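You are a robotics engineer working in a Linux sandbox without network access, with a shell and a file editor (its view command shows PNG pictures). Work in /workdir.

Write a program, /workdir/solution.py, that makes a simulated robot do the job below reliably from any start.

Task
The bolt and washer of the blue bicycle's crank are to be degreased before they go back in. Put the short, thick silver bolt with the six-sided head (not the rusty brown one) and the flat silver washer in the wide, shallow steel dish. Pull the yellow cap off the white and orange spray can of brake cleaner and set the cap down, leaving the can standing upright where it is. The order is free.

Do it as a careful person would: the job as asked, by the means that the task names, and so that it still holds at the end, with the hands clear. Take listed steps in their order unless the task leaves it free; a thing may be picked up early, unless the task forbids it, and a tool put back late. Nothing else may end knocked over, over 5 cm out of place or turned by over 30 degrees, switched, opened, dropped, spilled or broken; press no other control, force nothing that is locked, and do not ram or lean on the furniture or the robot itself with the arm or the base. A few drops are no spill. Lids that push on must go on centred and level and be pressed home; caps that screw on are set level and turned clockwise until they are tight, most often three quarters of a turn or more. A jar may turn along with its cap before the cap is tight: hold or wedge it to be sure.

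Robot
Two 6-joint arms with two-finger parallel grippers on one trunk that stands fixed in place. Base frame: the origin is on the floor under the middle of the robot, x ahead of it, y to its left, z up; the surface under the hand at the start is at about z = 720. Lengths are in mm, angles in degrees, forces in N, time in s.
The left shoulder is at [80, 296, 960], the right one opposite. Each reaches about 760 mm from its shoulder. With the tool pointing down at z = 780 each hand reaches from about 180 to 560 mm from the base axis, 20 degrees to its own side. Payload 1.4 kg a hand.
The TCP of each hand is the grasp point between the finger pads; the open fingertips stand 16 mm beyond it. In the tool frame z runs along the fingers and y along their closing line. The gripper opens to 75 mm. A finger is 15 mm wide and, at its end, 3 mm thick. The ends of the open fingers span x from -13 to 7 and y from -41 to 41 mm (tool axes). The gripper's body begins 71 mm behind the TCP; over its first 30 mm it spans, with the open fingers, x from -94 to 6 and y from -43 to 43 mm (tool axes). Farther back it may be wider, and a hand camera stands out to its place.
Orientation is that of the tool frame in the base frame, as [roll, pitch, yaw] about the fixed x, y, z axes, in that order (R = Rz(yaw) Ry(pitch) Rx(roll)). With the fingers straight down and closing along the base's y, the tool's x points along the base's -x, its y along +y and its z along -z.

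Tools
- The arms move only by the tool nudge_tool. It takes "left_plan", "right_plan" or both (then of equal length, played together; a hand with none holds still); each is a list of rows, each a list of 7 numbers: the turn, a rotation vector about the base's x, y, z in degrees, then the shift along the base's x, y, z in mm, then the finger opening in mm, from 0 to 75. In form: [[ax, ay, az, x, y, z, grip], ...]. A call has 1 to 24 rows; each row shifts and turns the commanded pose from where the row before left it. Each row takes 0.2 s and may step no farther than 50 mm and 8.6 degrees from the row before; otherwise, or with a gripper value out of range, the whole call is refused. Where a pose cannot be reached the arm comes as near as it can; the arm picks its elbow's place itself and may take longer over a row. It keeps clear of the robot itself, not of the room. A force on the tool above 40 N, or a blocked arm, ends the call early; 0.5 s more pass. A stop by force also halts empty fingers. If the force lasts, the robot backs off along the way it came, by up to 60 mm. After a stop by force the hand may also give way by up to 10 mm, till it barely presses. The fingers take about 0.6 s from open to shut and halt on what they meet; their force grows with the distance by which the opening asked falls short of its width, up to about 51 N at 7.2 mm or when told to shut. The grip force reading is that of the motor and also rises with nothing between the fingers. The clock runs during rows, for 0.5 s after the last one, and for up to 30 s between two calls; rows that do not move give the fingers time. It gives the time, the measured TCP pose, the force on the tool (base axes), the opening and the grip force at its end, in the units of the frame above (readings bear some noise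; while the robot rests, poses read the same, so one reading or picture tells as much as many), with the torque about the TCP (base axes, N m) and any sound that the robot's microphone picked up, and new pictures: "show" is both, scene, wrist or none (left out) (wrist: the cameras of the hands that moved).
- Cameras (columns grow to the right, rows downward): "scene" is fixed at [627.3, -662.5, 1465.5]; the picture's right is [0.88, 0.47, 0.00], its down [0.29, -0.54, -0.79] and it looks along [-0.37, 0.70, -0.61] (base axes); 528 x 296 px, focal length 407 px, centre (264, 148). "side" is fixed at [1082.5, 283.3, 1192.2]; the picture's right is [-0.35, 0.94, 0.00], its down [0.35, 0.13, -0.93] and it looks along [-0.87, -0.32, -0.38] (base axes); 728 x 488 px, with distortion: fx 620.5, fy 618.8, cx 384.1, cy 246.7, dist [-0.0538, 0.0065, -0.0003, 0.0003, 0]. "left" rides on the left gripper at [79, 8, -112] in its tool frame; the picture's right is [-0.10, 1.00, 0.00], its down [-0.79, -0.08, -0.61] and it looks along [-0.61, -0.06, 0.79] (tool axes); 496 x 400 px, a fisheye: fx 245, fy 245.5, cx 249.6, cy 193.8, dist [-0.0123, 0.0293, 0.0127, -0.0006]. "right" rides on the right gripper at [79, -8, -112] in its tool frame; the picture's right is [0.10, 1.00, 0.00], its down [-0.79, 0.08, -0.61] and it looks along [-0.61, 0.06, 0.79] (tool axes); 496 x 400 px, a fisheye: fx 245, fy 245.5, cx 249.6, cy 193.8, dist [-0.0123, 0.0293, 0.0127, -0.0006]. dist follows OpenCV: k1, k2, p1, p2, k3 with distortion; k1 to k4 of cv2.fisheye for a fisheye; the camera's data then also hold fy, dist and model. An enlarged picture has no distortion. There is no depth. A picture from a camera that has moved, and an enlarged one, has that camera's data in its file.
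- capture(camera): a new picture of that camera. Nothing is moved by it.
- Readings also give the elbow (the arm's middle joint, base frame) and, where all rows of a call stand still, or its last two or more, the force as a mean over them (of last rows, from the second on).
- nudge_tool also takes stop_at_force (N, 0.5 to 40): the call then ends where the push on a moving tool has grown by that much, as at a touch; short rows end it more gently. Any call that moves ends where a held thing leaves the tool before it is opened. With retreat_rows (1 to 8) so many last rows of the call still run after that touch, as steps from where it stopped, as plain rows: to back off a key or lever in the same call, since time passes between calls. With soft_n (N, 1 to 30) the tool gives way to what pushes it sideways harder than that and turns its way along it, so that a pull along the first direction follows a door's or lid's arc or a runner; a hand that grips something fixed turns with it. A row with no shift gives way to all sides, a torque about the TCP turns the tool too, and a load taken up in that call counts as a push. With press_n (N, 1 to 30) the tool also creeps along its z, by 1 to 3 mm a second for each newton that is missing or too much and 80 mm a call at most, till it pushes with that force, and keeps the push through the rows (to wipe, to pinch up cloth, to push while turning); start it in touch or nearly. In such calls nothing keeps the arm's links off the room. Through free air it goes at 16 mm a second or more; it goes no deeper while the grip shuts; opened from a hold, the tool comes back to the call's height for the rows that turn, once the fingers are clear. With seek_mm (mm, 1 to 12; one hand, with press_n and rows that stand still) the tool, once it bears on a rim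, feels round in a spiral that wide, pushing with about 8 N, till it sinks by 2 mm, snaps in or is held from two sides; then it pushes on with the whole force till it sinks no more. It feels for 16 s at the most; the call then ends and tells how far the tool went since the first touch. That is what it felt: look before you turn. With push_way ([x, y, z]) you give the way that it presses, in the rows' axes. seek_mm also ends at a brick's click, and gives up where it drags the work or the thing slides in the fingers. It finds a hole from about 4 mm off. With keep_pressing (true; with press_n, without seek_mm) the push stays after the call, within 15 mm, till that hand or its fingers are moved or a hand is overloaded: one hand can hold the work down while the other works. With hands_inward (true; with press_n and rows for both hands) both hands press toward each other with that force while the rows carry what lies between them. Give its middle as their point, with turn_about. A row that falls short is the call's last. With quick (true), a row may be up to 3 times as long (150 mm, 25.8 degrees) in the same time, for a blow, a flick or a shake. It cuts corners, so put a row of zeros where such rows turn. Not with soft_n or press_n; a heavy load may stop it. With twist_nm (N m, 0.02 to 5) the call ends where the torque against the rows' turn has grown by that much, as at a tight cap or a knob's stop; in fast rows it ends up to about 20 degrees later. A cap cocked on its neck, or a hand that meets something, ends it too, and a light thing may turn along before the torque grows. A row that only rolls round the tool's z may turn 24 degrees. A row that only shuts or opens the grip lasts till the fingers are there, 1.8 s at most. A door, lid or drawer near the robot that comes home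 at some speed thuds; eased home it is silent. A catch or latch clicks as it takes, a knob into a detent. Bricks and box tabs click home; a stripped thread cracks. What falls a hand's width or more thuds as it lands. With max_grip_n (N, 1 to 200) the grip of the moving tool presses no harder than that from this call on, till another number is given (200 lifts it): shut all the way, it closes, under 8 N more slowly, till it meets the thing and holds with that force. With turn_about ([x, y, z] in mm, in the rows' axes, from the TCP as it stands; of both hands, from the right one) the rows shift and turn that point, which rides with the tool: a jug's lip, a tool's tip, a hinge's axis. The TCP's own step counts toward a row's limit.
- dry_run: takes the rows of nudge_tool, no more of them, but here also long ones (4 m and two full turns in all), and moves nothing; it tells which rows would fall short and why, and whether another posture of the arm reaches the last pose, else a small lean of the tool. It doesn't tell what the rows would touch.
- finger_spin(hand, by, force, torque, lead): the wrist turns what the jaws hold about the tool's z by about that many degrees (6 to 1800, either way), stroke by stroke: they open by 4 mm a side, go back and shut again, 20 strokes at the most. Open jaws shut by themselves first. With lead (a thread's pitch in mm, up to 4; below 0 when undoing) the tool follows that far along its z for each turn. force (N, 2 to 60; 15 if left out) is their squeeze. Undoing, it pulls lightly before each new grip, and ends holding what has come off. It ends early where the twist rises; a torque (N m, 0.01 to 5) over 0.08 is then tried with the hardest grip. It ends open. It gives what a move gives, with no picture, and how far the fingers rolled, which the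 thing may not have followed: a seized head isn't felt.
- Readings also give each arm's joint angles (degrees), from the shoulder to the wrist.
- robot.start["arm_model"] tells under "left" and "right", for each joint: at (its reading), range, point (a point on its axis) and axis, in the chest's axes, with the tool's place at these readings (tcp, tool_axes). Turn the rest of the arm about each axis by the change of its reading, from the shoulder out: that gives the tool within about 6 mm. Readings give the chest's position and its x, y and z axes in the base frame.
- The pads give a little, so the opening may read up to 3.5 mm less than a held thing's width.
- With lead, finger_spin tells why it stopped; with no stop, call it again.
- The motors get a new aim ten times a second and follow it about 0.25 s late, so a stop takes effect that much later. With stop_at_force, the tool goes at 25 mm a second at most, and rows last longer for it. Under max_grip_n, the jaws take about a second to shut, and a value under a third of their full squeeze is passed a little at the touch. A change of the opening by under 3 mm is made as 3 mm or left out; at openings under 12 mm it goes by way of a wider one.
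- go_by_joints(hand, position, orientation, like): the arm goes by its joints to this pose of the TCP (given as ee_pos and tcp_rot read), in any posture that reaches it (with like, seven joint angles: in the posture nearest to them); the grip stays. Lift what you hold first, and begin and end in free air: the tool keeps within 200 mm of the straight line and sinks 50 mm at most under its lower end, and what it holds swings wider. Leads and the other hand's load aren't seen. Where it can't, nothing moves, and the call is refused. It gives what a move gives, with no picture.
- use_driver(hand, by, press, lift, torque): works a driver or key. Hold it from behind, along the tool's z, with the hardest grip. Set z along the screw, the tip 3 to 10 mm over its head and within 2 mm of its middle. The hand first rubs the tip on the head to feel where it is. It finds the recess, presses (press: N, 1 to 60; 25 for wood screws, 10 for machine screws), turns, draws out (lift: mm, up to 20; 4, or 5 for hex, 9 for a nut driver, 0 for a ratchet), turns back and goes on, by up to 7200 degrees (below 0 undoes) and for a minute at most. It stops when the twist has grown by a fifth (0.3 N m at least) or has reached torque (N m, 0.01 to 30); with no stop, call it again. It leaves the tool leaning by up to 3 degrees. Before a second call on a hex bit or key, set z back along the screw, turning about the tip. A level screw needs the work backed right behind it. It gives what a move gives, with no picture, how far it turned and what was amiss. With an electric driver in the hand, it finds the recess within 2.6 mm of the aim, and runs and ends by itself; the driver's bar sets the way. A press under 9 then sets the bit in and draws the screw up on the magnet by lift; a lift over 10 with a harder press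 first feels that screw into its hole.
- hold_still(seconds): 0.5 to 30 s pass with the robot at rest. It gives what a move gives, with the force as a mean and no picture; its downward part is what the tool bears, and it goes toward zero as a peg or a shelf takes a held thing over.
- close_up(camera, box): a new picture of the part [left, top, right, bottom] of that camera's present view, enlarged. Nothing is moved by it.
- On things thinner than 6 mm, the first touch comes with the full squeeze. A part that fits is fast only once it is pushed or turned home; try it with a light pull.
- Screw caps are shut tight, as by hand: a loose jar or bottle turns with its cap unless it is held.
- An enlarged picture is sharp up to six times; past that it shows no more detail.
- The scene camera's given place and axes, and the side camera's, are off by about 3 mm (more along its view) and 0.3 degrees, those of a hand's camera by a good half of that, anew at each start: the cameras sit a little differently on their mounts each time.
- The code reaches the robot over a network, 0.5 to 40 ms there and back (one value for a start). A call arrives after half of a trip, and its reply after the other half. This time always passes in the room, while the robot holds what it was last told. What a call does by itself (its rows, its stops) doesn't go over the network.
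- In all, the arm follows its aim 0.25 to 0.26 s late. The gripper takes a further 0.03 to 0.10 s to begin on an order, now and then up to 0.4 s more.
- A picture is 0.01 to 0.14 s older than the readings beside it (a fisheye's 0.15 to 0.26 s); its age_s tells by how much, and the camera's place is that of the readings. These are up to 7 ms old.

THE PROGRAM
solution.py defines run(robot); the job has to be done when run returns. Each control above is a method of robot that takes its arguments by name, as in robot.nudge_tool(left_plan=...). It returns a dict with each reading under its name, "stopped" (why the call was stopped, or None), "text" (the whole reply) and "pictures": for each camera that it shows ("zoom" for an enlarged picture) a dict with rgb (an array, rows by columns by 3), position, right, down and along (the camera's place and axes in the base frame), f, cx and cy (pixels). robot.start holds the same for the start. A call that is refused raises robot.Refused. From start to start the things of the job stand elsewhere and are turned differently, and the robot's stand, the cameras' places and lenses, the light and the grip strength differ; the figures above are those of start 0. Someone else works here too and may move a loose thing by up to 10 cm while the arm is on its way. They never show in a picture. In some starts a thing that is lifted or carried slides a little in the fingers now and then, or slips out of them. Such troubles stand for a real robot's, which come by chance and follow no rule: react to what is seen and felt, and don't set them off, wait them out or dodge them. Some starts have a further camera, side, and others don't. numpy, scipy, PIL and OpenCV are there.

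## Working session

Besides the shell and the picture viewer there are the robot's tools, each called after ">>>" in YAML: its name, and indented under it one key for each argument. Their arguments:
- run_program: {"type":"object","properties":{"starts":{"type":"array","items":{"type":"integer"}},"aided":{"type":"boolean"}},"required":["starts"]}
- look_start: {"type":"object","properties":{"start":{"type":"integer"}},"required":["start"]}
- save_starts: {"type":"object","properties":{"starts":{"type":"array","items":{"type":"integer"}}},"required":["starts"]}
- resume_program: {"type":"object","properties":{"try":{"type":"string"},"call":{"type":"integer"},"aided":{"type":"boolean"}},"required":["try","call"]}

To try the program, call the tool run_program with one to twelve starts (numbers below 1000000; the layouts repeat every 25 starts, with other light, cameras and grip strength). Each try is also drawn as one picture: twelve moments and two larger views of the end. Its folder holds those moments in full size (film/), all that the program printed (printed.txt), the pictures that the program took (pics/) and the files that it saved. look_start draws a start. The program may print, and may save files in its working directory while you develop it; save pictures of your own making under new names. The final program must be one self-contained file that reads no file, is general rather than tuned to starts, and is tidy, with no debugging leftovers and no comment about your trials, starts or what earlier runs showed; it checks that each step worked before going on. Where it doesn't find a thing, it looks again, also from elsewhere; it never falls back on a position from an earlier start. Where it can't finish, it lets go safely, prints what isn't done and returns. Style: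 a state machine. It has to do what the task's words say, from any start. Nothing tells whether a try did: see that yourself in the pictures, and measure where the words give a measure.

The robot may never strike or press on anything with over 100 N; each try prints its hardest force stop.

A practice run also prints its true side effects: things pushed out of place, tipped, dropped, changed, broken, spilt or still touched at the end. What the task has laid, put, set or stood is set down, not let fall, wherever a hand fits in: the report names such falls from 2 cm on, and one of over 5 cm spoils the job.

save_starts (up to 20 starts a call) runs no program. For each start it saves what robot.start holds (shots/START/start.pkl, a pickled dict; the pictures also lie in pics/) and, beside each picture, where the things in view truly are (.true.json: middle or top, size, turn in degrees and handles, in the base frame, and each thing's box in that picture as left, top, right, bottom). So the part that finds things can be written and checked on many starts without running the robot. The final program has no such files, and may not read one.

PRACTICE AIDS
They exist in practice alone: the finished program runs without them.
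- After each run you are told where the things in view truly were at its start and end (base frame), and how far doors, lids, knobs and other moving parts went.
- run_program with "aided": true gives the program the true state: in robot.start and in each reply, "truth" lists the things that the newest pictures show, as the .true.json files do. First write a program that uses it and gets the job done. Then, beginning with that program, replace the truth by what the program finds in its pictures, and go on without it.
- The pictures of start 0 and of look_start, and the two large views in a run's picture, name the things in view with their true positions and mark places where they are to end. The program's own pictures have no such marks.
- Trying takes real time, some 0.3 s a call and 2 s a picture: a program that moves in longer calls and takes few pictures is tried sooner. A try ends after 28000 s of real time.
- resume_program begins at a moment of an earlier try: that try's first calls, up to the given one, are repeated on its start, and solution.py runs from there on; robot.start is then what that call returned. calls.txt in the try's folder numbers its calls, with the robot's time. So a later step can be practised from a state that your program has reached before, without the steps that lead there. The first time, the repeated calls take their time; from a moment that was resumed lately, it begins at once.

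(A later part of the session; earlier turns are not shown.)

```bash
cd /workdir; cat parts/55_room.py
```

```text
# ---------------------------------------------------------------------------------- planning

CHEST = np.array([[-150.0, -410.0, 850.0], [115.0, 410.0, 922.0]])
STANCE_SCALE = np.array([1.0, 1.0, 1.0, 2.0, 2.5, 2.5])
BODY = 9 + len(HAND_BALLS)


def ball_gaps(first, second):
    """For each set of balls in first, its least gap to the balls of second."""
    gaps = cdist(first[..., :3].reshape(-1, 3), second[:, :3]) - second[:, 3]
    return (gaps.min(1).reshape(first.shape[:2]) - first[..., 3]).min(1)


def coarse(balls):
    """Fewer and larger balls that hold an arm and its hand."""
    small = balls[:, 3] == 0
    _, index = np.unique(np.round(balls[small, :3] / 25), axis=0, return_index=True)
    return np.vstack([balls[~small], balls[small][index] + (0, 0, 0, 8)])


def between(first, second, step=12.0):
    count = int(np.linalg.norm((second - first) * STANCE_SCALE) / step) + 1
    return np.linspace(first, second, count + 1)[1:]


def cheapest_path(nodes, prices, passable):
    """A way from the first stance to the second through the others, or None."""
    lengths = cdist(nodes * STANCE_SCALE, nodes * STANCE_SCALE)
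    near = lengths <= np.sort(lengths, 1)[:, min(14, len(nodes) - 1), None]
    costs, checked = np.where(near | near.T, (lengths + 1) * (prices[:, None] + prices), np.inf), set()
    for _ in range(300):
        totals, before = dijkstra(costs, indices=0, return_predecessors=True)
        if np.isinf(totals[1]):
            break
        path = [1]
        while path[0]:
            path.insert(0, before[path[0]])
        legs = set(itertools.pairwise(path)) - checked
        blocked = [leg for leg in legs if not passable(*nodes[list(leg)])]
        checked |= legs.difference(blocked)
        for leg in blocked:
            costs[leg] = costs[leg[::-1]] = np.inf
        if not blocked:
            return straightened(list(nodes[path]), passable)
    return None


def straightened(path, passable):
    for last in range(len(path) - 1, 1, -1):
        if passable(path[0], path[last]):
            return path[:1] + straightened(path[last:], passable)
    return path[:1] + straightened(path[1:], passable) if len(path) > 1 else path


class Room:
    """What stands on the top, how clear of it a stance is, and ways through it."""

    RADII = {"can": CAN_RADIUS, "cap": 40.0, "dish": DISH_RADIUS, "bolt": 14.0, "washer": 14.0}
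    TOPS = {"can": 88.0, "cap": 36.0, "bolt": 15.5}

    def __init__(self, rig):
        self.rig, self.things, self.capped = rig, {}, True
        self.random = np.random.default_rng(0)

    def floor(self, place):
        """How far above the top a thing rests at this place."""
        in_dish = "dish" in self.things and apart(place, self.things["dish"].place) < DISH_FLOOR_RADIUS
        return DISH_FLOOR if in_dish else 0.0

    def on_can(self, place):
        return "can" in self.things and apart(place, self.things["can"].place) < 45

    def shape_of(self, name, place):
        if name == "can":
            return CAN if self.capped else BARE_CAN
        if name == "cap" and self.on_can(place):
            return PERCHED_CAP
        return DISH if name == "dish" else LOOSE[name].raised(self.floor(place))

    def spared(self, name):
        """The things that the fingers may touch while they work on the named one."""
        perched = name == "cap" and name in self.things and self.on_can(self.things[name].place)
        return {name, "can"} if perched else {name}

    def gaps(self, balls, name):
        """How far the balls are from the named thing."""
        thing, (x, y, z, radius) = self.things[name], np.moveaxis(balls, -1, 0)
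        out = np.hypot(x - thing.place[0], y - thing.place[1])
        if name == "dish":
            height = np.minimum(z - TABLE, DISH_HEIGHT)
            wall = np.interp(height, [DISH_FLOOR, DISH_HEIGHT], [DISH_FLOOR_RADIUS, DISH_RADIUS])
            return np.hypot(out - wall, z - TABLE - height) - radius - 2
        beside, above = out - self.RADII[name], z - thing.place[2] - self.TOPS[name]
        return np.where(np.minimum(beside, above) > 0, np.hypot(beside, above), np.maximum(beside, above)) - radius

    def in_sight(self, view, point):
        """Whether neither the can nor the dish's wall hides a low point from the camera."""
        ray = np.pad(np.linspace(point, view.place, 200), ((0, 0), (0, 1)))
        return point[2] >= TABLE + DISH_HEIGHT or all(self.gaps(ray, name).min() > 0
                                                      for name in ("can", "dish") if name in self.things)

    def best_fit(self, name, views, places, reach, votes=1, coloured=None):
        """The named thing's best fit within reach (in its grains) of one of the places."""
        def fit(place, reach):
            shape = self.shape_of(name, place)
            middle, reach = np.r_[place[:2], TABLE + shape.lies[0][0]], reach * shape.grain
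            chosen = best_views(views, middle, shape.size + reach / 2)
            chosen = ([view for view in chosen if self.in_sight(view, middle)] or chosen)[:2 * votes]
            if not chosen:
                return Found(middle, UP, 0.0)
            found = fit_shape(chosen, shape, place, reach, votes)
            taken = name in LOOSE and any(apart(self.things[other].place, found.place) < 7
                                          for other in LOOSE if other != name and other in self.things)
            return replace(found, fit=0.0) if taken or (coloured and not coloured(chosen, found.place)) else found

        best = max((fit(place, reach) for place in places), key=lambda found: found.fit)
        return fit(best.place, 10) if best.fit else best

    def shift(self, name, found):
        """Note a thing's new place; the dish takes along what lies in it."""
        for other, thing in self.things.items():
            if name == "dish" and other in LOOSE and self.floor(thing.place):
                self.things[other] = replace(thing, place=thing.place + found.place - self.things[name].place)
        self.things[name] = found

    def unclaimed(self, places, margin=0.0, but=None):
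        """Which of the places lie by that margin away from the known things."""
        free = np.ones(places.shape[:-1], bool)
        for name, thing in self.things.items():
            if name != but:
                free &= apart(places, thing.place) > self.RADII[name] + margin
        return free

    def unobstructed(self, view, name):
        """The view without the parts in which the arms or the can may hide the named thing."""
        view, bodies = copy.copy(view), []
        view.free = view.free.copy()
        if view.fisheye is None:
            corners = np.vstack([np.eye(3), -np.eye(3)])
            for arm in self.rig.arms:
                balls = arm.solve(arm.pose[None])[2][0]
                bodies += [np.vstack([ball[:3] + ball[3] * corners for ball in pair]) for pair in itertools.pairwise(balls)]
                bodies += [carry(arm.pose, part) for part in hand_parts(arm.width)]
        if name != "can" and "can" in self.things:
            can = self.things["can"]
            if view.shows(can.place, 50) > 0.4 and apart(can.place, view.place) < apart(self.things[name].place, view.place):
                bodies.append(CAN.points(can))
        view.hide(bodies, 2)
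        return view

    def clearance(self, arm, stances, opening, working_on=None, alone=False):
        """The least gap (mm) between the arm and anything else, and the joints' leeway (degrees).

        While a hand works on something, its fingers and its load may touch that and the top.
        """
        balls, leeway = arm.balls(stance_pose(np.atleast_2d(stances)), opening)
        x, y, z, radius = np.moveaxis(balls, -1, 0)
        strict = np.arange(x.shape[1]) < (BODY if working_on else np.inf)
        unknown = np.maximum(abs(y) - 430, x - 740) + radius > 0
        gaps = np.where(strict, z - radius - TABLE - np.where(unknown, 80, 8), np.inf)
        for name in set(self.things) - {"washer"}:
            gap = self.gaps(balls, name)
            gaps = np.minimum(gaps, np.where(strict | (name not in self.spared(working_on)), gap, np.inf))
        outside = np.maximum(CHEST[0] - balls[..., :3], balls[..., :3] - CHEST[1]).max(-1) - radius
        gaps = np.minimum(gaps, outside).min(1)
        if not alone:
            other = self.rig.other(arm)
            gaps = np.minimum(gaps, ball_gaps(balls, coarse(other.balls(other.pose[None], other.width)[0][0])) - 10)
        return gaps, leeway

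    def merit(self, arm, stances, opening, working_on, approach):
        """How good the stances are to work in, with these (ahead, up) steps free; below 0 is unusable."""
        merit = np.full(len(stances), -np.inf)
        usable = arm.solve(stance_pose(stances))[1] > 4
        if usable.any():
            gaps, leeway = np.min([self.clearance(arm, shifted(stances[usable], ahead=ahead, up=up), opening,
                                                  working_on, alone=True)
                                   for ahead, up in [(0, 0), *approach]], 0)
            value = 100 + 2 * np.minimum(gaps, 22) + 1.5 * np.minimum(leeway, 14)
            wrist = abs(arm.solve(stance_pose(stances[usable]))[0][:, 4:] - (90, 0))
            merit[usable] = np.where((gaps > 5) & (leeway > 4), value - 0.08 * wrist.sum(1), -np.inf)
        return merit

    def route(self, arm, goal):
        """Stances that lead the arm to the goal clear of everything; a load is kept low."""
        ends, opening = np.array([arm.stance, goal], float), arm.width
        end_gaps, end_leeway = self.clearance(arm, ends, opening)

        def passable(stances, margin):
            gaps, leeway = self.clearance(arm, stances, opening)
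            away = cdist(stances * STANCE_SCALE, ends * STANCE_SCALE)
            needed = np.maximum(end_gaps - 2 + 0.15 * away, np.minimum(end_gaps - 2 + 0.4 * away, 0)).min(1)
            return (gaps > np.minimum(margin, needed)) & (leeway > np.minimum(4, (end_leeway - 1 + 0.02 * away).min(1)))

        for margin, count in ((18, 0), (18, 500), (12, 900), (7, 1500)):
            nodes = self.waypoints(ends, count)
            nodes = np.vstack([ends, nodes[passable(nodes, margin)]]) if count else ends
            heights = np.maximum(nodes[:, 2] - ends[:, 2].max(), 0) * bool(len(arm.load))
            path = cheapest_path(nodes, 1 + heights / 20, lambda *leg: passable(between(*leg), margin).all())
            if path:
                trace("route", arm.name, margin, count, np.round(path).tolist())  #DBG
                return np.vstack([between(*leg, 24.0) for leg in itertools.pairwise(path)])
        raise Trouble(f"the {arm.name} hand has no clear way")

    def waypoints(self, ends, count):
        shares = self.random.random((count, 1))
        nodes = ends[0] + shares * (ends[1] - ends[0]) + self.random.normal(size=(count, 6)) * (110, 70, 0, 20, 10, 0)
        nodes[:, 2] += self.random.choice([0, 0, 30, 70, 130, 190], count)
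        lifted = [shifted(end, ahead=-back, up=up) for end in ends for back in (0, 60) for up in (25, 60, 120, 180)]
        return np.vstack([nodes, *lifted])
```

```bash
cd /workdir; sed -n 1,290p parts/60_job.py
```

```text
# ---------------------------------------------------------------------------------- the job

LOOKOUTS = ((300, 300, 965, 0, 10, 0), (330, 150, 965, -20, 15, 0), (450, 220, 965, -10, 30, 0))
FURTHER_LOOKOUTS = ((540, 170, 965, -60, 40, 0), (400, 380, 965, 15, 20, 0), (250, 170, 965, -40, 0, 0))
REST = (290, 400, 985, 0, 5, 0)
CRUISE = TABLE + 225
STRAY = 130.0
OPENINGS = {"washer": 38.0, "bolt": 38.0, "cap": OPEN}
PINCHES = {"washer": (-1.0, 2.0, 2.5), "bolt": (-7.0, 9.0, 0.0), "cap": (-12.0, 20.0, 0.0)}
WIDTHS = {"washer": (10, 27), "bolt": (10, 27), "cap": (55, 70)}
HOLD_HEIGHT, HOLD_TILT, HOLD_BACK = 100.0, 78.0, 9.0
PULL_HEIGHT, PULL_BACK = 156.0, 2.5
LIFT = 68.0
COLOURS = {"washer": looks_silver, "bolt": looks_silver, "cap": looks_yellow}
TASKS = {"washer": "the washer is not in the dish", "bolt": "the bolt is not in the dish",
         "cap": "the cap is not off the can and set down"}
MOST_TRIES, MOST_STEPS = 7, 250


def own(arm, stance):
    """A stance of the left arm, mirrored for the right one."""
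    return np.array(stance, float) * (1, arm.side, 1, arm.side, 1, arm.side)


def fan(arm, point, turns, tilts, leans=(0,)):
    """All these angles of a stance; turns count from the way in which the arm reaches out to the point."""
    bearing = np.degrees(np.arctan2(*(point[:2] - arm.model.base)[::-1]))
    return np.array(list(itertools.product(turns, tilts, leans)), float) + (bearing, 0, 0)


class Job:
    """The state machine: each state is a method that does one step and returns the next state."""

    def __init__(self, robot):
        self.rig = Rig(robot)
        self.room = Room(self.rig)
        self.things, self.last_seen = self.room.things, {}
        self.done, self.tries = set(), dict.fromkeys(TASKS, 0)
        self.task, self.arm, self.holder = "washer", self.rig.left, self.rig.right
        self.stance = self.hold = self.tilt = None

    def run(self):
        state = self.calibrate
        for step in range(MOST_STEPS + 3):
            trace("STATE", state.__name__)  #DBG
            try:
                state = (state if step < MOST_STEPS else self.finish)()
            except (Trouble, self.rig.robot.Refused) as trouble:
                print(f"{state.__name__}: {trouble}")
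                trace("TROUBLE", trouble)  #DBG
                state = self.recover
            if state is None:
                break
        for task in TASKS:
            if task not in self.done:
                print("Not done:", TASKS[task])

    # ------------------------------------------------------------------ going and looking

    def go(self, arm, stance):
        """Take the hand to the stance; down among the things it keeps an eye on them on its way."""
        route = self.room.route(arm, stance)
        while len(route) > 7 and route[4:, 2].min() < CRUISE - 20:
            arm.move(route[:5])
            route = route[5:]
            if arm.stance[2] < CRUISE + 20:
                self.watch(arm)
                if self.room.clearance(arm, route, arm.width)[0].min() < 5:
                    raise Trouble(f"the way of the {arm.name} hand is no longer clear")
        arm.move(route)

    def rest(self, arm):
        if np.linalg.norm(arm.stance[:3] - own(arm, REST)[:3]) > 30:
            self.go(arm, own(arm, REST))

    def go_above(self, arm, stance, back=0.0):
        """Go as near as the arm gets to a place over the stance that is higher than all things."""
        above = shifted((*stance[:2], CRUISE, stance[3], min(stance[4], 50), stance[5]), ahead=-back)
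        options = np.vstack([above, between(above, own(arm, REST))])
        gaps, leeway = self.room.clearance(arm, options, arm.width)
        self.go(arm, options[np.argmax((gaps > 18) & (leeway > 8))])

    def track(self, name, views):
        """Follow a large thing that someone may have moved."""
        place = self.things[name].place
        shape, views = self.room.shape_of(name, place), [self.room.unobstructed(view, name) for view in views]
        found, share = follow(views, shape, place, 12)
        trace("track", name, found, share)  #DBG
        if found.fit < shape.least_fit and share > 0.5:
            guess = self.room.best_fit(name, views, likely_places(views, shape, around(place, STRAY), 1), 16)
            other, share = follow(views, shape, guess.place, 12)
            trace("track elsewhere", name, guess, other, share)  #DBG
            found = other if other.fit > found.fit + 0.1 else found
        if found.fit >= shape.least_fit:
            self.room.shift(name, found)

    def watch(self, arm):
        """Take new pictures, and bring the places of the hand, the can and the dish up to date."""
        view = self.rig.look(arm)
        views = [view] * view.located + [self.rig.scene_view()]
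        for name in ("can", "dish"):
            if name in self.things:
                self.track(name, views)
        keep("watch", views=views, things=dict(self.things), poses=[(a.pose, a.width) for a in self.rig.arms], capped=self.room.capped)  #DBG
        return view

    def sight(self, view, spread=0):
        """Find the task's thing at its known place or within spread of it, in a view of the working hand."""
        place = self.things[self.task].place
        views = [view] if self.task == "cap" else self.rig.hand_tiles(self.arm, view, around(place, spread + 9), 3)
        places = grid(around(place, spread), 22).reshape(-1, 3) + (11, 11, 0) if spread else [place]
        found = self.room.best_fit(self.task, views, places, 30)
        trace("sight", self.task, found, found.place - place, len(views))  #DBG
        keep("sight", views=views, found=found, name=self.task)  #DBG
        if found.fit < LOOSE[self.task].least_fit:
            raise Trouble(f"the {self.task} is not where it was")
        self.things[self.task] = found
        return found

    def aim(self, view):
        """Aim the stance at the task's thing; tell whether that still lies as it was planned."""
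        before, found = self.things[self.task], self.sight(view)
        self.stance[:3] += found.place - before.place
        return np.linalg.norm(found.place - before.place) < 12 and abs(found.axis @ before.axis) > 0.9

    def missing(self):
        wanted = ["can", "dish"] + [task for task in TASKS if task not in self.done and self.tries[task] < MOST_TRIES]
        return [name for name in wanted if name not in self.things and (name != "cap" or not self.room.capped)]

    def find(self, name, views, effort):
        """The named thing's sure fit, or None. One that got away lies where the top has changed."""
        shape = self.room.shape_of(name, np.zeros(3))
        searches = [(likely_places(views, shape, WORK_AREA, 3, self.room.unclaimed), 16)]
        if name in LOOSE and name in self.last_seen:
            last, places = self.last_seen[name], self.rig.map.points
            scores = self.rig.map.changes() * self.room.unclaimed(places, but="dish") - 0.001 * apart(places, last)
            searches.insert(0, ([last, *peaks(scores, places, 10 * effort, shape.size)], 40))
        for places, reach in searches:
            found = self.room.best_fit(name, views, places, reach, 2, COLOURS.get(name))
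            trace("seek", name, found, reach, self.room.capped)  #DBG
            if found.fit >= shape.least_fit + 0.05:
                return found
        return None

    def seek_on_can(self, views):
        """A cap that has slipped may sit on the can again, or lie askew on top of it."""
        can = self.things["can"].place
        found = self.room.best_fit("cap", views, [can], 32, 3, looks_yellow)
        trace("seek on can", found, found.place - can)  #DBG
        if found.fit >= CAP.least_fit and self.room.on_can(found.place):
            self.room.capped = apart(found.place, can) < 5 and found.axis[2] > 0.97
            if not self.room.capped:
                self.things["cap"] = found

    def seek(self, wide, close, effort):
        """Search the pictures for the things whose places are not known."""
        if "cap" in self.missing():
            self.seek_on_can(wide)
        for name in ("can", "dish", *TASKS):
            if name in self.missing():
                found = self.find(name, close if name in ("washer", "bolt") else wide, effort)
                if found:
                    self.things[name] = found
                    if name in ("washer", "bolt") and self.room.floor(found.place):
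                        self.done.add(name)

    # ------------------------------------------------------------------ states: getting to know the room

    def calibrate(self):
        """Map the top, and find the errors of the cameras' mounts and of the joints' readings."""
        rig = self.rig
        tiles = rig.scene_tiles(WORK_AREA, 3)
        rig.map = TableMap(tiles)
        for arm in rig.arms:
            self.go(arm, own(arm, LOOKOUTS[0]))
        views = [view for view in map(rig.look, rig.arms) if view.located]
        if views:
            rig.scene_error = rig.map.scene_error(rig.scene, views)
            for tile in tiles:
                tile.pose = moved(tile.pose, rig.scene_error)
            rig.map = TableMap(tiles)
        for arm in rig.arms:
            arm.sightings.clear()
        tips = {arm: [] for arm in rig.arms}
        for stance, arm in itertools.product(LOOKOUTS, rig.arms):
            self.go(arm, own(arm, stance))
            view = rig.look(arm)
            tips[arm].append(rig.fingertip_view(arm))
            if view.located:
                rig.map.add(view)
        for arm in rig.arms:
            trace("mount", arm.name, mount_error(tips[arm], arm.mount, arm.width))  #DBG
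            arm.remount(mount_error(tips[arm], arm.mount, arm.width))
        return self.survey

    def survey(self):
        """Look over the top with both hands, from ever more places while something is missing."""
        rig, wide, close = self.rig, [], []
        rig.map.renew()
        for effort, stance in enumerate(LOOKOUTS[::-1] + FURTHER_LOOKOUTS, 2 - len(LOOKOUTS)):
            for arm in rig.arms:
                self.go(arm, own(arm, stance))
                view = self.watch(arm)
                if view.located:
                    rig.map.add(view)
                    wide.append(view)
                    close += rig.hand_tiles(arm, view, WORK_AREA, 3)
            if effort > 0 and close:
                if self.last_seen: keep("survey", wide=wide, close=close, unlike=rig.map.unlike.astype(np.float16), last=dict(self.last_seen), known=dict(self.things))  #DBG
                self.seek(wide + [rig.scene_view()], close, effort)
                if not self.missing():
                    break
        for task in TASKS:
            if self.lacks(task):
                self.tries[task] += 3
        return self.choose

    def lacks(self, task):
        """Whether the place of something that the task needs is not known."""
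        needed = {task, "dish"} if task != "cap" else {"can"} if self.room.capped else {"cap"}
        return task not in self.done and not needed <= set(self.things)

    def choose(self):
        waiting = [task for task in TASKS if task not in self.done and self.tries[task] < MOST_TRIES]
        if not waiting:
            return self.finish
        self.task = next((task for task in waiting if not self.lacks(task)), None)
        if self.task is None:
            self.task = waiting[0]
            return self.survey
        self.tries[self.task] += 1
        return self.plan_cap if self.task == "cap" and self.room.capped else self.plan_pick

    # ------------------------------------------------------------------ states: picking a thing up

    def pinches(self, arm):
        """The stances in which the arm could pinch the task's thing, with their merits."""
        thing = self.things[self.task]
        leans = (0, -10, 10, -20, 20) if self.task == "bolt" else (0,)
        angles = fan(arm, thing.place, range(-90, 91, 10), range(0, 51, 5), leans)
        above, depth, ahead = (2.0, 7.0, 0.0) if self.task == "bolt" and thing.axis[2] > 0.9 else PINCHES[self.task]
        stances = shifted(pinching(thing.place + above * UP, angles, depth), ahead=ahead)
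        stances[:, 2] += np.maximum(TABLE - arm.lowest(stances, OPENINGS[self.task]), 0) * (angles[:, 2] != 0)
        merits = self.room.merit(arm, stances, OPENINGS[self.task], self.task, [(0, 32), (0, 100)])
        askew = np.maximum(abs(stance_pose(stances)[:, :2, 1] @ thing.axis[:2]) - 0.1, 0)
        return stances, merits - 250 * askew - 0.012 * (self.level_tilt(stances) - 10) ** 2 - abs(angles[:, 2])

    def level_tilt(self, stances):
        """The tilt at which the task's thing, pinched in these stances, would rest on a level top."""
        thing, heading = self.things[self.task], np.radians(stances[..., 3])
        if self.task != "cap" or not self.room.on_can(thing.place):
            return stances[..., 4]
        forward = thing.axis[0] * np.cos(heading) + thing.axis[1] * np.sin(heading)
        return stances[..., 4] + np.degrees(np.arctan2(forward, thing.axis[2]))

    def plan_pick(self):
        """Choose the hand and its stance; one that also reaches the dish comes first."""
        options = []
        for arm in self.rig.arms:
            stances, merits = self.pinches(arm)
            if self.task != "cap":
                ends, end_merits = self.settings(arm, self.dish_spots(), range(0, 51, 5))
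                change = abs(stances[:, 4, None] - ends[:, 4])
                merits += np.where(change <= 25, end_merits - 0.5 * change, -np.inf).max(1).clip(min=100)
            options.append((merits.max(), arm, stances[merits.argmax()]))
            trace("option", arm.name, float(merits.max()), stances[merits.argmax()])  #DBG
        merit, self.arm, self.stance = max(options, key=lambda option: option[0])
        if np.isinf(merit):
            raise Trouble(f"no hand can get at the {self.task}")
        return self.approach

    def still_clear(self, arm, stance, opening, working_on):
        return self.room.clearance(arm, stance, opening, working_on, alone=True)[0][0] > 2

    def approach(self):
        arm = self.arm
        self.rest(self.rig.other(arm))
        arm.set_grip(OPENINGS[self.task])
        if arm.stance[2] > CRUISE - 50 or apart(arm.stance, self.stance) > 80:
            self.go_above(arm, self.stance)
            self.watch(arm)
        for height in (100, 60 if self.task == "cap" else 32):
            if not self.still_clear(arm, self.stance, arm.grip, self.task):
                return self.plan_pick
            self.go(arm, shifted(self.stance, up=height))
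            if not self.aim(self.watch(arm)):
                return self.plan_pick
        return self.pinch

    def pinch(self):
```

```bash
cd /workdir; sed -n 290,540p parts/60_job.py
```

```text
    def pinch(self):
        arm = self.arm
        arm.creep(shifted(self.stance, up=45 if self.task == "cap" else 14))
        if not self.aim(self.rig.look(arm)):
            return self.plan_pick
        if arm.creep(self.stance, beyond=8.0 if self.task == "washer" else 0.0):
            arm.strain(arm.joints, -3.0 * UP)
        trace("down", arm.stance - self.stance)  #DBG
        arm.set_grip(0.0)
        least, most = WIDTHS[self.task]
        if not least < arm.width < most:
            raise Trouble(f"the fingers missed the {self.task}")
        self.tilt = self.level_tilt(self.stance)
        arm.take(LOOSE[self.task].points(self.things.pop(self.task)), stance_pose(self.stance))
        if self.task == "cap":
            return self.lift_cap
        arm.move(shifted(self.stance, up=36), 8.0)
        return self.carry

    # ------------------------------------------------------------------ states: carrying and setting down

    def settings(self, arm, spots, tilts):
        """The stances in which the arm could set its load on these spots, with their merits."""
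        angles = fan(arm, spots.mean(0), range(-75, 76, 15), tilts)
        stances = np.vstack([pinching(spot, angles, 4.0) for spot in spots])
        stances[:, 2] += np.repeat(spots[:, 2], len(angles)) - arm.lowest(stances, arm.width)
        return stances, self.room.merit(arm, stances, OPENINGS[self.task], self.task, [(0, 25), (0, 55)])

    def dish_spots(self):
        """Free places on the dish's floor."""
        spots = np.r_[self.things["dish"].place[:2], TABLE + DISH_FLOOR] + np.vstack([circle(16, 6), circle(30, 10)])
        return spots[self.room.unclaimed(spots, 16, but="dish")]

    def bare_spots(self, near):
        """The best few places of bare top near a point, with what speaks against each."""
        spots = grid((220, 620, -400, 400), 20).reshape(-1, 3).astype(float)
        spots = spots[self.room.unclaimed(spots, 65)]
        roughness = self.rig.map.roughness(spots, 48 if self.task == "cap" else 36)
        costs = 600 * np.maximum(roughness - 0.16, 0) + 0.08 * apart(spots, near)
        best = np.argsort(costs)[:40]
        return spots[best], costs[best] - costs.min()

    def destination(self):
        """Where to set the load: a part in the dish, or else where the other hand can take it over."""
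        arm, tilt = self.arm, np.clip(self.tilt, 0, 85)
        tilts = [value for value in tilt + np.arange(-35, 26, 5) if 0 <= value <= 60]
        if self.task != "cap":
            stances, merits = self.settings(arm, self.dish_spots(), [value for value in tilts if value >= tilt - 25])
            merits -= 0.5 * abs(stances[:, 4] - tilt) + 0.3 * apart(stances, self.things["dish"].place)
            if np.isfinite(merits.max()):
                return stances[merits.argmax()]
        spots, costs = self.bare_spots(arm.stance if self.task == "cap" else np.array([340.0, -20.0 * arm.side]))
        stances, merits = self.settings(arm, spots, tilts)
        merits -= 1.5 * abs(stances[:, 4] - tilt) + np.repeat(costs, len(stances) // len(spots))
        if np.isinf(merits.max()):
            raise Trouble(f"there is no place to set the {self.task} down")
        return stances[merits.argmax()]

    def check_grip(self):
        if not self.arm.holds:
            raise Trouble(f"the {self.task} slipped out of the fingers")

    def carry(self):
        arm = self.arm
        self.watch(arm)
        self.check_grip()
        goal, before = self.destination(), dict(self.things)
        trace("destination", goal)  #DBG
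        self.go(arm, shifted(goal, up=45))
        self.watch(arm)
        self.check_grip()
        if any(apart(thing.place, before[name].place) > 12 for name, thing in self.things.items()):
            return self.carry
        self.stance = goal
        return self.set_down

    def set_down(self):
        arm = self.arm
        if not arm.creep(self.stance, beyond=15.0):
            raise Trouble(f"the {self.task} found no support")
        trace("down", arm.stance - self.stance)  #DBG
        self.things[self.task] = Found(arm.let_go(OPENINGS[self.task]), UP, 0.0)
        arm.move(shifted(arm.stance, up=75 if self.task == "cap" else 60), 10.0)
        return self.check_cap if self.task == "cap" else self.check_part

    def check_part(self):
        """See that the part lies about where it was set; a bolt may tip over and roll."""
        if self.room.floor(self.sight(self.watch(self.arm), 55).place):
            self.done.add(self.task)
        return self.choose

    # ------------------------------------------------------------------ states: the cap

    def plan_cap(self):
        """Choose which hand holds the can and which pulls the cap; they must face each other."""
        can, options = self.things["can"].place, []
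        angles = np.arange(40.0, 141.0, 4.0)
        for holder in self.rig.arms:
            puller = self.rig.other(holder)
            holds = np.array([(*can[:2], TABLE + HOLD_HEIGHT, -holder.side * angle, HOLD_TILT, 0) for angle in angles])
            holds = shifted(holds, ahead=-HOLD_BACK)
            hold_merits = self.room.merit(holder, holds, OPEN, "can", [(-35, 0), (-65, 0)])
            angle, tilt = (values.ravel() for values in np.meshgrid(angles, np.arange(35.0, 86.0, 5.0)))
            pulls = np.column_stack([-puller.side * angle, tilt, 0 * tilt])
            pulls = shifted(pinching(np.r_[can[:2], TABLE + PULL_HEIGHT], pulls, 16.0), ahead=-PULL_BACK)
            pull_merits = self.room.merit(puller, pulls, OPEN, "can", [(-35, 0), (-65, 0), (0, LIFT), (-65, LIFT)])
            skew = abs(angles[:, None] + angle - 180)
            merits = hold_merits[:, None] + pull_merits - 0.3 * abs(tilt - 50) - 0.08 * skew ** 2
            hold, pull = np.unravel_index(merits.argmax(), merits.shape)
            options.append((merits.max(), holder, holds[hold], pulls[pull]))
            trace("option", holder.name, float(merits.max()), holds[hold], pulls[pull])  #DBG
        merit, self.holder, self.hold, self.stance = max(options, key=lambda option: option[0])
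        if merit < 0:
            raise Trouble("the hands cannot get at the can from two sides")
        self.arm = self.rig.other(self.holder)
        return self.approach_can

    def approach_can(self):
        before = self.things["can"].place
        for arm, stance in ((self.holder, self.hold), (self.arm, self.stance)):
            self.go_above(arm, stance, back=90)
            arm.set_grip(OPEN)
            self.watch(arm)
        clear = self.still_clear(self.holder, shifted(self.hold, ahead=-65), OPEN, "can")
        if not clear or apart(self.things["can"].place, before) > 8:
            return self.plan_cap
        for stance in (self.hold, self.stance):
            stance[:3] += self.things["can"].place - before
        return self.hold_can

    def grip_can(self, arm, stance):
        """Slide the open fingers around the can or its cap, aiming by the hand's camera, and shut them."""
        place = self.things["can"].place
        self.go(arm, shifted(stance, ahead=-65, up=8))
        for short in (38, 0):
            view = self.rig.look(arm)
            found, _ = follow([view], CAN, place, 12, 0 if view.located else 10)
            trace("aim", arm.name, view.located, found, found.place - place)  #DBG
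            keep("aim", views=[view], found=found)  #DBG
            if found.fit < CAN.least_fit:
                raise Trouble("the can is not where it was")
            goal = stance + np.r_[found.place - place, 0, 0, 0]
            if arm.creep(shifted(goal, ahead=-short), level_way(stance)) and apart(arm.stance, goal) > short + 6:
                raise Trouble(f"the {arm.name} hand met something on its way to the can")
        arm.set_grip(0.0)
        if not 58 < arm.width < 70:
            raise Trouble(f"the {arm.name} hand missed the can")
        self.things["can"] = replace(found, place=np.r_[found.place[:2], place[2]])
        return self.things["can"].place - place

    def hold_can(self):
        self.stance[:3] += self.grip_can(self.holder, self.hold)
        return self.grip_cap

    def grip_cap(self):
        self.grip_can(self.arm, self.stance)
        return self.pull_cap

    def pull_cap(self):
        """Pull ever harder, with the other hand pressing the can down as hard, till the cap gives."""
        arm, holder = self.arm, self.holder
        joints, holding, start = arm.joints, holder.joints, arm.pose
        for force in np.arange(3.0, 31.0, 1.5):
            holder.strain(holding, -(force + 1) * UP)
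            arm.strain(joints, force * UP)
            if arm.pose[2, 3] > start[2, 3] + 8 + 0.4 * force:
                break
        else:
            raise Trouble("the cap does not come off")
        trace("pulled", force, arm.pose[:3, 3] - start[:3, 3])  #DBG
        cap = Found(np.r_[self.things["can"].place[:2], TABLE + CAP_FOOT + CAP_HEIGHT / 2], UP, 1.0)
        arm.take(CAP.points(cap), start)
        self.room.capped, self.stance = False, pose_stance(start)
        self.tilt = self.stance[4]
        return self.lift_cap

    def lift_cap(self):
        """Raise the cap well clear of the nozzle and take it aside; then let go of the can."""
        lifted, other = shifted(self.stance, up=LIFT), self.rig.other(self.arm)
        self.arm.creep(lifted, UP)
        if self.room.on_can(lifted):
            self.arm.move(shifted(lifted, ahead=-65), 10.0)
        self.withdraw(other)
        self.rest(other)
        return self.carry

    def check_cap(self):
        """See that the cap is on the top, and that the can stands there without it."""
        self.go_above(self.arm, (*self.arm.stance[:4], 15, 0), back=60)
        views = [self.watch(self.arm), self.rig.scene_view()]
        self.sight(views[0])
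        place = self.things["can"].place
        found, share = follow([self.room.unobstructed(view, "can") for view in views], BARE_CAN, place, 12)
        trace("check can", found, share)  #DBG
        if found.fit < BARE_CAN.least_fit or shows_cap(views, place, 8):
            raise Trouble("the can is not seen standing without its cap")
        self.done.add("cap")
        return self.choose

    # ------------------------------------------------------------------ states: trouble and the end

    def withdraw(self, arm):
        """Open the hand and take it back the way it came."""
        height, over_can = arm.stance[2] - TABLE, self.room.on_can(arm.stance)
        around_can = over_can and 70 < height < 190
        arm.let_go(OPEN if around_can or arm.width > 45 else OPENINGS["bolt"])
        if around_can:
            arm.move(shifted(arm.stance, ahead=-65), 8.0)
        elif over_can or height < 70:
            arm.move(shifted(arm.stance, up=50), 8.0)

    def recover(self):
        """Free the hands, or carry on with what one still holds; then look anew for what is in doubt."""
        arm = self.arm
        arm.play(arm.still(4))
        self.withdraw(self.rig.other(arm))
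        if arm.holds:
            self.tries[self.task] += 1
            self.rest(self.rig.other(arm))
            return self.carry if self.tries[self.task] < MOST_TRIES else self.put_down
        if len(arm.load):
            self.last_seen[self.task] = arm.pose[:3, 3]
        self.withdraw(arm)
        for each in (arm, self.rig.other(arm)):
            self.watch(each)
            self.rest(each)
        if self.task in self.things:
            self.last_seen[self.task] = self.things.pop(self.task).place
        return self.survey if self.rig.left.sightings or self.rig.right.sightings else self.calibrate

    def put_down(self):
        """Set the load on whatever is below it."""
        arm = self.arm
        arm.creep(np.r_[arm.stance[:2], TABLE, arm.stance[3:]])
        self.withdraw(arm)
        return self.choose

    def finish(self):
        if self.arm.holds:
            return self.put_down
        for arm in self.rig.arms:
            self.rest(arm)
        return None


def run(robot):
    Job(robot).run()
```

```bash
cd /workdir; cat parts/30_finding.py
```

```text
# ---------------------------------------------------------------------------------- finding things

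@dataclass(frozen=True)
class Shape:
    """A thing made of coaxial cylinders (from, to, radius) about its middle.

    rings are further circles (along the axis, radius) that show as edges. lies lists the ways
    in which it can rest, as (height of the middle, rise of the axis). marks are level circles
    (height, radius) to look for all over the top. grain is the mm per pixel at which it is fitted.
    A hollow thing shows its lower rings only through its mouth, which has that radius.
    A head (from, to, radius) is a six-sided prism.
    """
    name: str
    solids: tuple
    rings: tuple
    lies: tuple
    marks: tuple
    grain: float
    least_fit: float
    mouth: float = 0.0
    head: tuple = ()

    @property
    def circles(self):
        return [(z, radius) for low, high, radius in self.solids for z in (low, high)] + list(self.rings)

    @property
    def rounded(self):
        """The shape with a round head, which fits roughly however the head is turned."""
        if not self.head:
            return self
        return replace(self, solids=self.solids + ((*self.head[:2], 0.94 * self.head[2]),), head=())

    @property
    def size(self):
        return max(np.hypot(z, radius) for z, radius in self.circles)

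    def raised(self, floor):
        return replace(self, lies=tuple((height + floor, rise) for height, rise in self.lies),
                       marks=tuple((height + floor, radius) for height, radius in self.marks))

    def points(self, found):
        """Points on the thing's circles, where it was found."""
        rotation = Rotation.align_vectors([found.axis], [UP])[0].as_matrix()
        return np.vstack([circle(radius, 10) + (0, 0, z) for z, radius in self.rounded.circles]) @ rotation.T + found.place

    def attitudes(self, near=None):
        """The heights and rotations in which the thing can rest: all, or in fine steps near an axis."""
        headings, rolls = (range(0, 360, 15), [0]) if near is None else (range(0, 360, 6), range(0, 60, 12))
        for height, rise in self.lies:
            for heading, roll in itertools.product([0] if abs(rise) == 90 else headings, rolls):
                rotation = Rotation.from_euler("ZYZ", [heading, 90 - rise, roll], degrees=True).as_matrix()
                if near is None or rotation[:, 2] @ near > 0.965:
                    yield height, rotation

    def edges(self, eye):
        """Short lines along the edges that are seen from eye, all in the thing's own frame."""
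        lines, spacing = [], 2 * self.grain
        bearing, distance = np.arctan2(eye[1], eye[0]), np.hypot(*eye[:2])
        for z, radius in self.circles:
            ring = circle(radius, int(2 * np.pi * radius / spacing)) + (0, 0, z)
            lines.append(np.stack([ring, np.roll(ring, 1, 0)], 1))
        for (low, high, radius), side in itertools.product(self.solids, (-1, 1)):
            if distance > radius:
                angle = bearing + side * np.arccos(radius / distance)
                flank = radius * np.array([np.cos(angle), np.sin(angle), 0])
                lines.append(dashes(flank + low * UP, flank + high * UP, spacing))
        if self.head:
            lower, upper = (circle(self.head[2], 6) + z * UP for z in self.head[:2])
            ends = (lower, upper), (lower, np.roll(lower, 1, 0)), (upper, np.roll(upper, 1, 0))
            lines += [dashes(start, end, spacing) for starts, stops in ends for start, end in zip(starts, stops)]
        lines = np.vstack(lines)
        middles = lines.mean(1)
        ways = unit(eye - middles)
        sight = middles + np.linspace(0.05, 1.4, 30)[:, None, None] ** 2 * self.size * ways
        radial, hidden = np.hypot(sight[..., 0], sight[..., 1]), np.zeros(len(lines), bool)
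        bodies = [(low, high, radius - radial) for low, high, radius in self.solids]
        if self.head:
            faces = circle(1, 12)[1::2]
            bodies.append((*self.head[:2], faces[0, 0] * self.head[2] - (sight @ faces.T).max(-1)))
        for low, high, depth in bodies:
            hidden |= ((sight[..., 2] > low) & (sight[..., 2] < high) & (depth > 0.2)).any(0)
        if self.mouth:
            passing = middles - ways * middles[:, 2:] / ways[:, 2:]
            hidden |= np.linalg.norm(passing, axis=1) > self.mouth + 0.5
        return lines[~hidden]


WASHER = Shape("washer", (), ((0.8, WASHER_RADIUS), (0.8, WASHER_HOLE)), ((1.0, 90),),
               ((2.0, WASHER_RADIUS), (2.0, WASHER_HOLE)), 0.4, 0.66)
BOLT = Shape("bolt", ((-15.5, -1.0, 4.0), (-1.0, 1.0, 9.5)), (),
             ((15.5, 90), (8.5, -90), (9.1, 22), (9.5, 11), (9.5, 0), (9.5, -9), (9.3, -18)),
             ((24.0, 7.5), (15.5, 9.5)), 0.45, 0.45, head=(1.0, 8.5, 8.1))
DISH = Shape("dish", (), ((0.0, DISH_RADIUS), (DISH_FLOOR - DISH_HEIGHT, DISH_FLOOR_RADIUS)),
             ((DISH_HEIGHT, 90),), ((DISH_HEIGHT, DISH_RADIUS),), 1.0, 0.3, DISH_RADIUS)
CAN = Shape("can", ((-85.0, 42.0, 32.0), (42.0, 86.5, 32.0)), (), ((88.0, 90),), (), 0.9, 0.4)
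BARE_CAN = replace(CAN, solids=CAN.solids[:1], marks=((CAP_FOOT, 32.0),))
CAP = Shape("cap", ((-23.0, 22.0, 32.5),), (), ((23.0, 90), (33.0, 0)), (), 0.9, 0.4)
PERCHED_CAP = replace(CAP, lies=tuple((CAP_FOOT + 23.5, rise) for rise in range(90, 30, -10)))
LOOSE = {shape.name: shape for shape in (WASHER, BOLT, CAP)}


@dataclass
class Found:
    place: np.ndarray
    axis: np.ndarray
    fit: float


def unit(vectors):
    return vectors / np.linalg.norm(vectors, axis=-1, keepdims=True)


def dashes(start, end, spacing):
    points = np.linspace(start, end, int(np.linalg.norm(end - start) / spacing) + 2)
    return np.stack([points[:-1], points[1:]], 1)


def edge_field(rgb, seen, floor):
    """Each pixel's edge as a doubled direction, of length one where the edge is distinct."""
    image = blur(np.log(rgb.astype(np.float32) + 12), 1.0)
    down, right = (cv2.Sobel(image, cv2.CV_32F, *order, scale=1 / 8) for order in ((0, 1), (1, 0)))
    field = np.dstack([(down ** 2 - right ** 2).mean(2), 2 * (down * right).mean(2)])
    strength = (down ** 2 + right ** 2).mean(2)
    usable = cv2.erode(seen.astype(np.uint8), np.ones((5, 5), np.uint8))
    return field * (usable / (strength + floor ** 2))[..., None]


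def stencil(lines, half):
    """What edge_field shows of these lines, which are in pixels from the stencil's middle."""
    way = (lines[:, 1] - lines[:, 0]) @ [1, 1j]
    doubled = -way ** 2 / (abs(way) + 1e-9) / abs(way).sum()
    result, places = np.zeros((2 * half + 1,) * 2, complex), lines.mean(1) + half
    for corner in itertools.product((0, 1), repeat=2):
        index = np.floor(places).astype(int) + corner
        np.add.at(result, tuple(np.clip(index, 0, 2 * half).T), doubled * (1 - abs(index - places)).prod(1))
    return np.dstack([result.real, result.imag]).astype(np.float32)


def outline_fits(view, shape, attitudes, near, places):
    """How well the shape's outline fits the view, for each attitude and each of the places."""
    middle = np.r_[near[:2], TABLE + shape.lies[0][0]]
    sight = middle - view.place
    first = unit(np.cross(sight, [0.1, 1.0, 0.0]))
    across = np.array([first, np.cross(unit(sight), first)])

    def flat(points):
        rays = points - view.place
        return rays @ across.T * (sight @ sight / (rays @ sight))[..., None] / shape.grain

    shifts = flat(places + (0, 0, shape.lies[0][0]))
    half = int(1.25 * shape.size / shape.grain) + int(8 / shape.grain)
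    reach = int(abs(shifts).max()) + 2
    steps = np.arange(-half - reach, half + reach + 1) * shape.grain
    points = middle + steps[:, None, None] * across[0] + steps[None, :, None] * across[1]
    excess = shape.grain / view.pixel_size(middle)
    field = edge_field(*view.sample(blur(view.rgb, 0.5 * excess) if excess > 1.3 else view.rgb, points), 0.02)
    index = (shifts[..., ::-1] + reach).astype(np.float32)
    fits = []
    for height, rotation in attitudes:
        centre = np.r_[near[:2], TABLE + height]
        lines = flat(shape.edges((view.place - centre) @ rotation) @ rotation.T + centre)
        fit = cv2.matchTemplate(field, stencil(lines, half), cv2.TM_CCORR)
        fits.append(cv2.remap(fit, index, None, cv2.INTER_LINEAR))
    return np.array(fits)


def matches(views, shape, attitudes, near, reach, votes):
    """The three best fits within reach of a place, each as the mean of the votes best views."""
    attitudes, places = list(attitudes), grid(around(near, reach), shape.grain)
    fits = np.sort([outline_fits(view, shape, attitudes, near, places) for view in views], 0)[-votes:].mean(0)
    for _ in range(3):
        way, i, j = np.unravel_index(fits.argmax(), fits.shape)
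        height, rotation = attitudes[way]
        yield Found(places[i, j] + height * UP, rotation[:, 2], float(fits.max()))
        alike = np.array([other[:, 2] @ rotation[:, 2] > 0.9 for _, other in attitudes])
        fits[alike[:, None, None] & (apart(places, places[i, j]) < shape.size / 2)] = -1


def best_views(views, point, radius):
    """The views that show a point, the best first and no two from one place."""
    chosen, views = {}, [view for view in views if view.shows(point, radius) > 0.4]
    for view in sorted(views, key=lambda view: view.pixel_size(point) / view.shows(point, radius) ** 3):
        chosen.setdefault(tuple(view.place.round()), view)
    return list(chosen.values())


def fit_shape(views, shape, near, reach, votes):
    """The shape's best fit within reach of a place."""
    rough = matches(views, shape.rounded, shape.attitudes(), near, reach, votes)
    if not shape.head:
        return next(rough)
    fine = [next(matches(views, shape, shape.attitudes(found.axis), found.place, 4, votes)) for found in rough]
    return max(fine, key=lambda found: found.fit)


def follow(views, shape, place, reach, rise=0):
    """The best place near the given one for a large upright thing, and the share of it that is in sight.

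    The fit counts only what is in sight, and holds from close by as well.
    """
    steps = np.arange(-reach, reach + 0.1, reach / 12)
    offsets = np.array(list(itertools.product(steps, steps, np.arange(-rise, rise + 1, 2))))
    fits, shares = np.zeros((2, len(offsets)))
    for view in views:
        lines = shape.edges(view.place - place)[::2] + place
        pixels = view.project(lines + offsets[:, None, None])
        middles, way = pixels.mean(2).astype(np.float32), (pixels[:, :, 1] - pixels[:, :, 0]) @ [1j, 1]
        field = cv2.remap(edge_field(view.rgb, view.free, 0.025), middles, None, cv2.INTER_LINEAR) @ [1, -1j]
        fits -= (field * (way / (abs(way) + 1e-9)) ** 2).real.mean(1)
        shares += view.sees(middles).mean(1)
    fits /= np.maximum(shares, 0.5)
    best = fits.argmax()
    return Found(place + offsets[best], UP, float(fits[best])), shares[best]


def peaks(score, places, count, spacing):
    score, found = score.copy(), []
    for _ in range(count):
        found.append(places[np.unravel_index(score.argmax(), score.shape)])
        score[apart(places, found[-1]) < spacing] = -np.inf
    return found


def mark_scores(views, shape, area, votes):
    """All over the area, how well the shape's level circles show in the views."""
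    step = 2 * shape.grain
    coarse, scores = grid(area, step)[::10, ::10], []
    for view in views:
        score = np.zeros(grid(area, step).shape[:2], np.float32)
        rows, columns = np.nonzero(view.sees(view.project(coarse)))
        if len(rows):
            part = np.s_[max(rows.min() - 2, 0) * 10:(rows.max() + 3) * 10,
                         max(columns.min() - 2, 0) * 10:(columns.max() + 3) * 10]
            for height, radius in shape.marks:
                field = edge_field(*view.sample(view.rgb, grid(area, step, TABLE + height)[part]), 0.02)
                ring, half = circle(radius / step, 200)[:, :2], int(radius / step) + 2
                field = np.pad(field, ((half, half), (half, half), (0, 0)))
                kernel = stencil(np.stack([ring, np.roll(ring, 1, 0)], 1), half)
                score[part] += cv2.matchTemplate(field, kernel, cv2.TM_CCORR) / len(shape.marks)
        scores.append(ndimage.maximum_filter(score, 3))
    return np.sort(scores, 0)[-votes:].mean(0), grid(area, step)


def yellow(rgb):
    red, green, blue = np.moveaxis(rgb.astype(np.float32) + 1, -1, 0)
    return ((blue < 0.55 * green) & (green > 0.58 * red) & (green < 1.1 * red) & (red > 50)).astype(np.float32)


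def colour_at(view, place):
    return np.median(view.sample(view.rgb, place + circle(6, 12)[None])[0][0], 0)


def looks_yellow(views, place):
    return yellow(np.array([colour_at(view, place) for view in views])).mean() >= 0.5


def looks_silver(views, place):
    """Whether a place is neither dark nor rusty brown, compared with the rest of the pictures."""
    tints = [colour_at(view, place) / (np.median(view.rgb[view.free > 0], 0) + 1) for view in views]
    red, green, blue = np.median(tints, 0)
    return green > 0.5 and red < 1.3 * blue


def cap_scores(views, area, foot, votes):
    """All over the area, how much of a cap with its foot at this height would be yellow."""
    places, scores = grid(area, 4), []
    samples = np.vstack([circle(26, 8) + (0, 0, foot + z) for z in (6, 22, 38)])
    for view in views:
        mask = yellow(view.rgb)
        values, seen = np.moveaxis([view.sample(mask, places + sample) for sample in samples], 1, 0)
        scores.append((values * seen).mean(0))
    return np.sort(scores, 0)[-votes:].mean(0), places


def shows_cap(views, place, reach):
    """Whether the views show the cap on top of a can within reach of the place."""
    return bool(cap_scores(views, around(place, reach), CAP_FOOT, min(len(views), 3))[0].max() > 0.5)


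def likely_places(views, shape, area, votes, allowed=None):
    """The few places in the area that look most like the shape."""
    if shape.marks:
        scores, places = mark_scores(views, shape, area, votes)
    else:
        scores, places = cap_scores(views, area, CAP_FOOT if shape is CAN else 0.0, votes + 1)
    if allowed:
        scores[~allowed(places)] = 0
    return peaks(scores, places, 8, shape.size)


def mount_error(views, mount, opening):
    """How far the hand's camera sits from its given place, by where it sees the fingertips.

    The views have their poses in the tool frame and show different backgrounds.
    """
    half, tips = opening / 2 + SEEN_TIP[1], []
    for side in (-1, 1):
        points = grid((-4, 16, side * half - 9, side * half + 9), 0.1, SEEN_TIP[2])
        grey = blur(np.max([view.sample(log_grey(view.rgb), points)[0] for view in views], 0), 1.5)
        labels = ndimage.label(grey < (np.percentile(grey[:15], 10) + np.percentile(grey, 60)) / 2)[0]
        finger = labels == np.bincount(labels[0], labels[0] > 0).argmax()
        last = np.nonzero(finger.sum(1) >= 12)[0].max(initial=0)
        if last < 20 or not 25 < finger[last - 10].sum() < 52:
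            return np.zeros(3)
        tips.append((points[last, 0, 0], points[last - 10][finger[last - 10], 1].mean(), SEEN_TIP[2]))
    scale = (tips[1][1] - tips[0][1]) / (2 * half)
    error = SEEN_TIP * (1, 0, 1) - (np.mean(tips, 0) - mount[:3, 3]) / scale - mount[:3, 3]
    return error if np.linalg.norm(error) < 8 else np.zeros(3)
```

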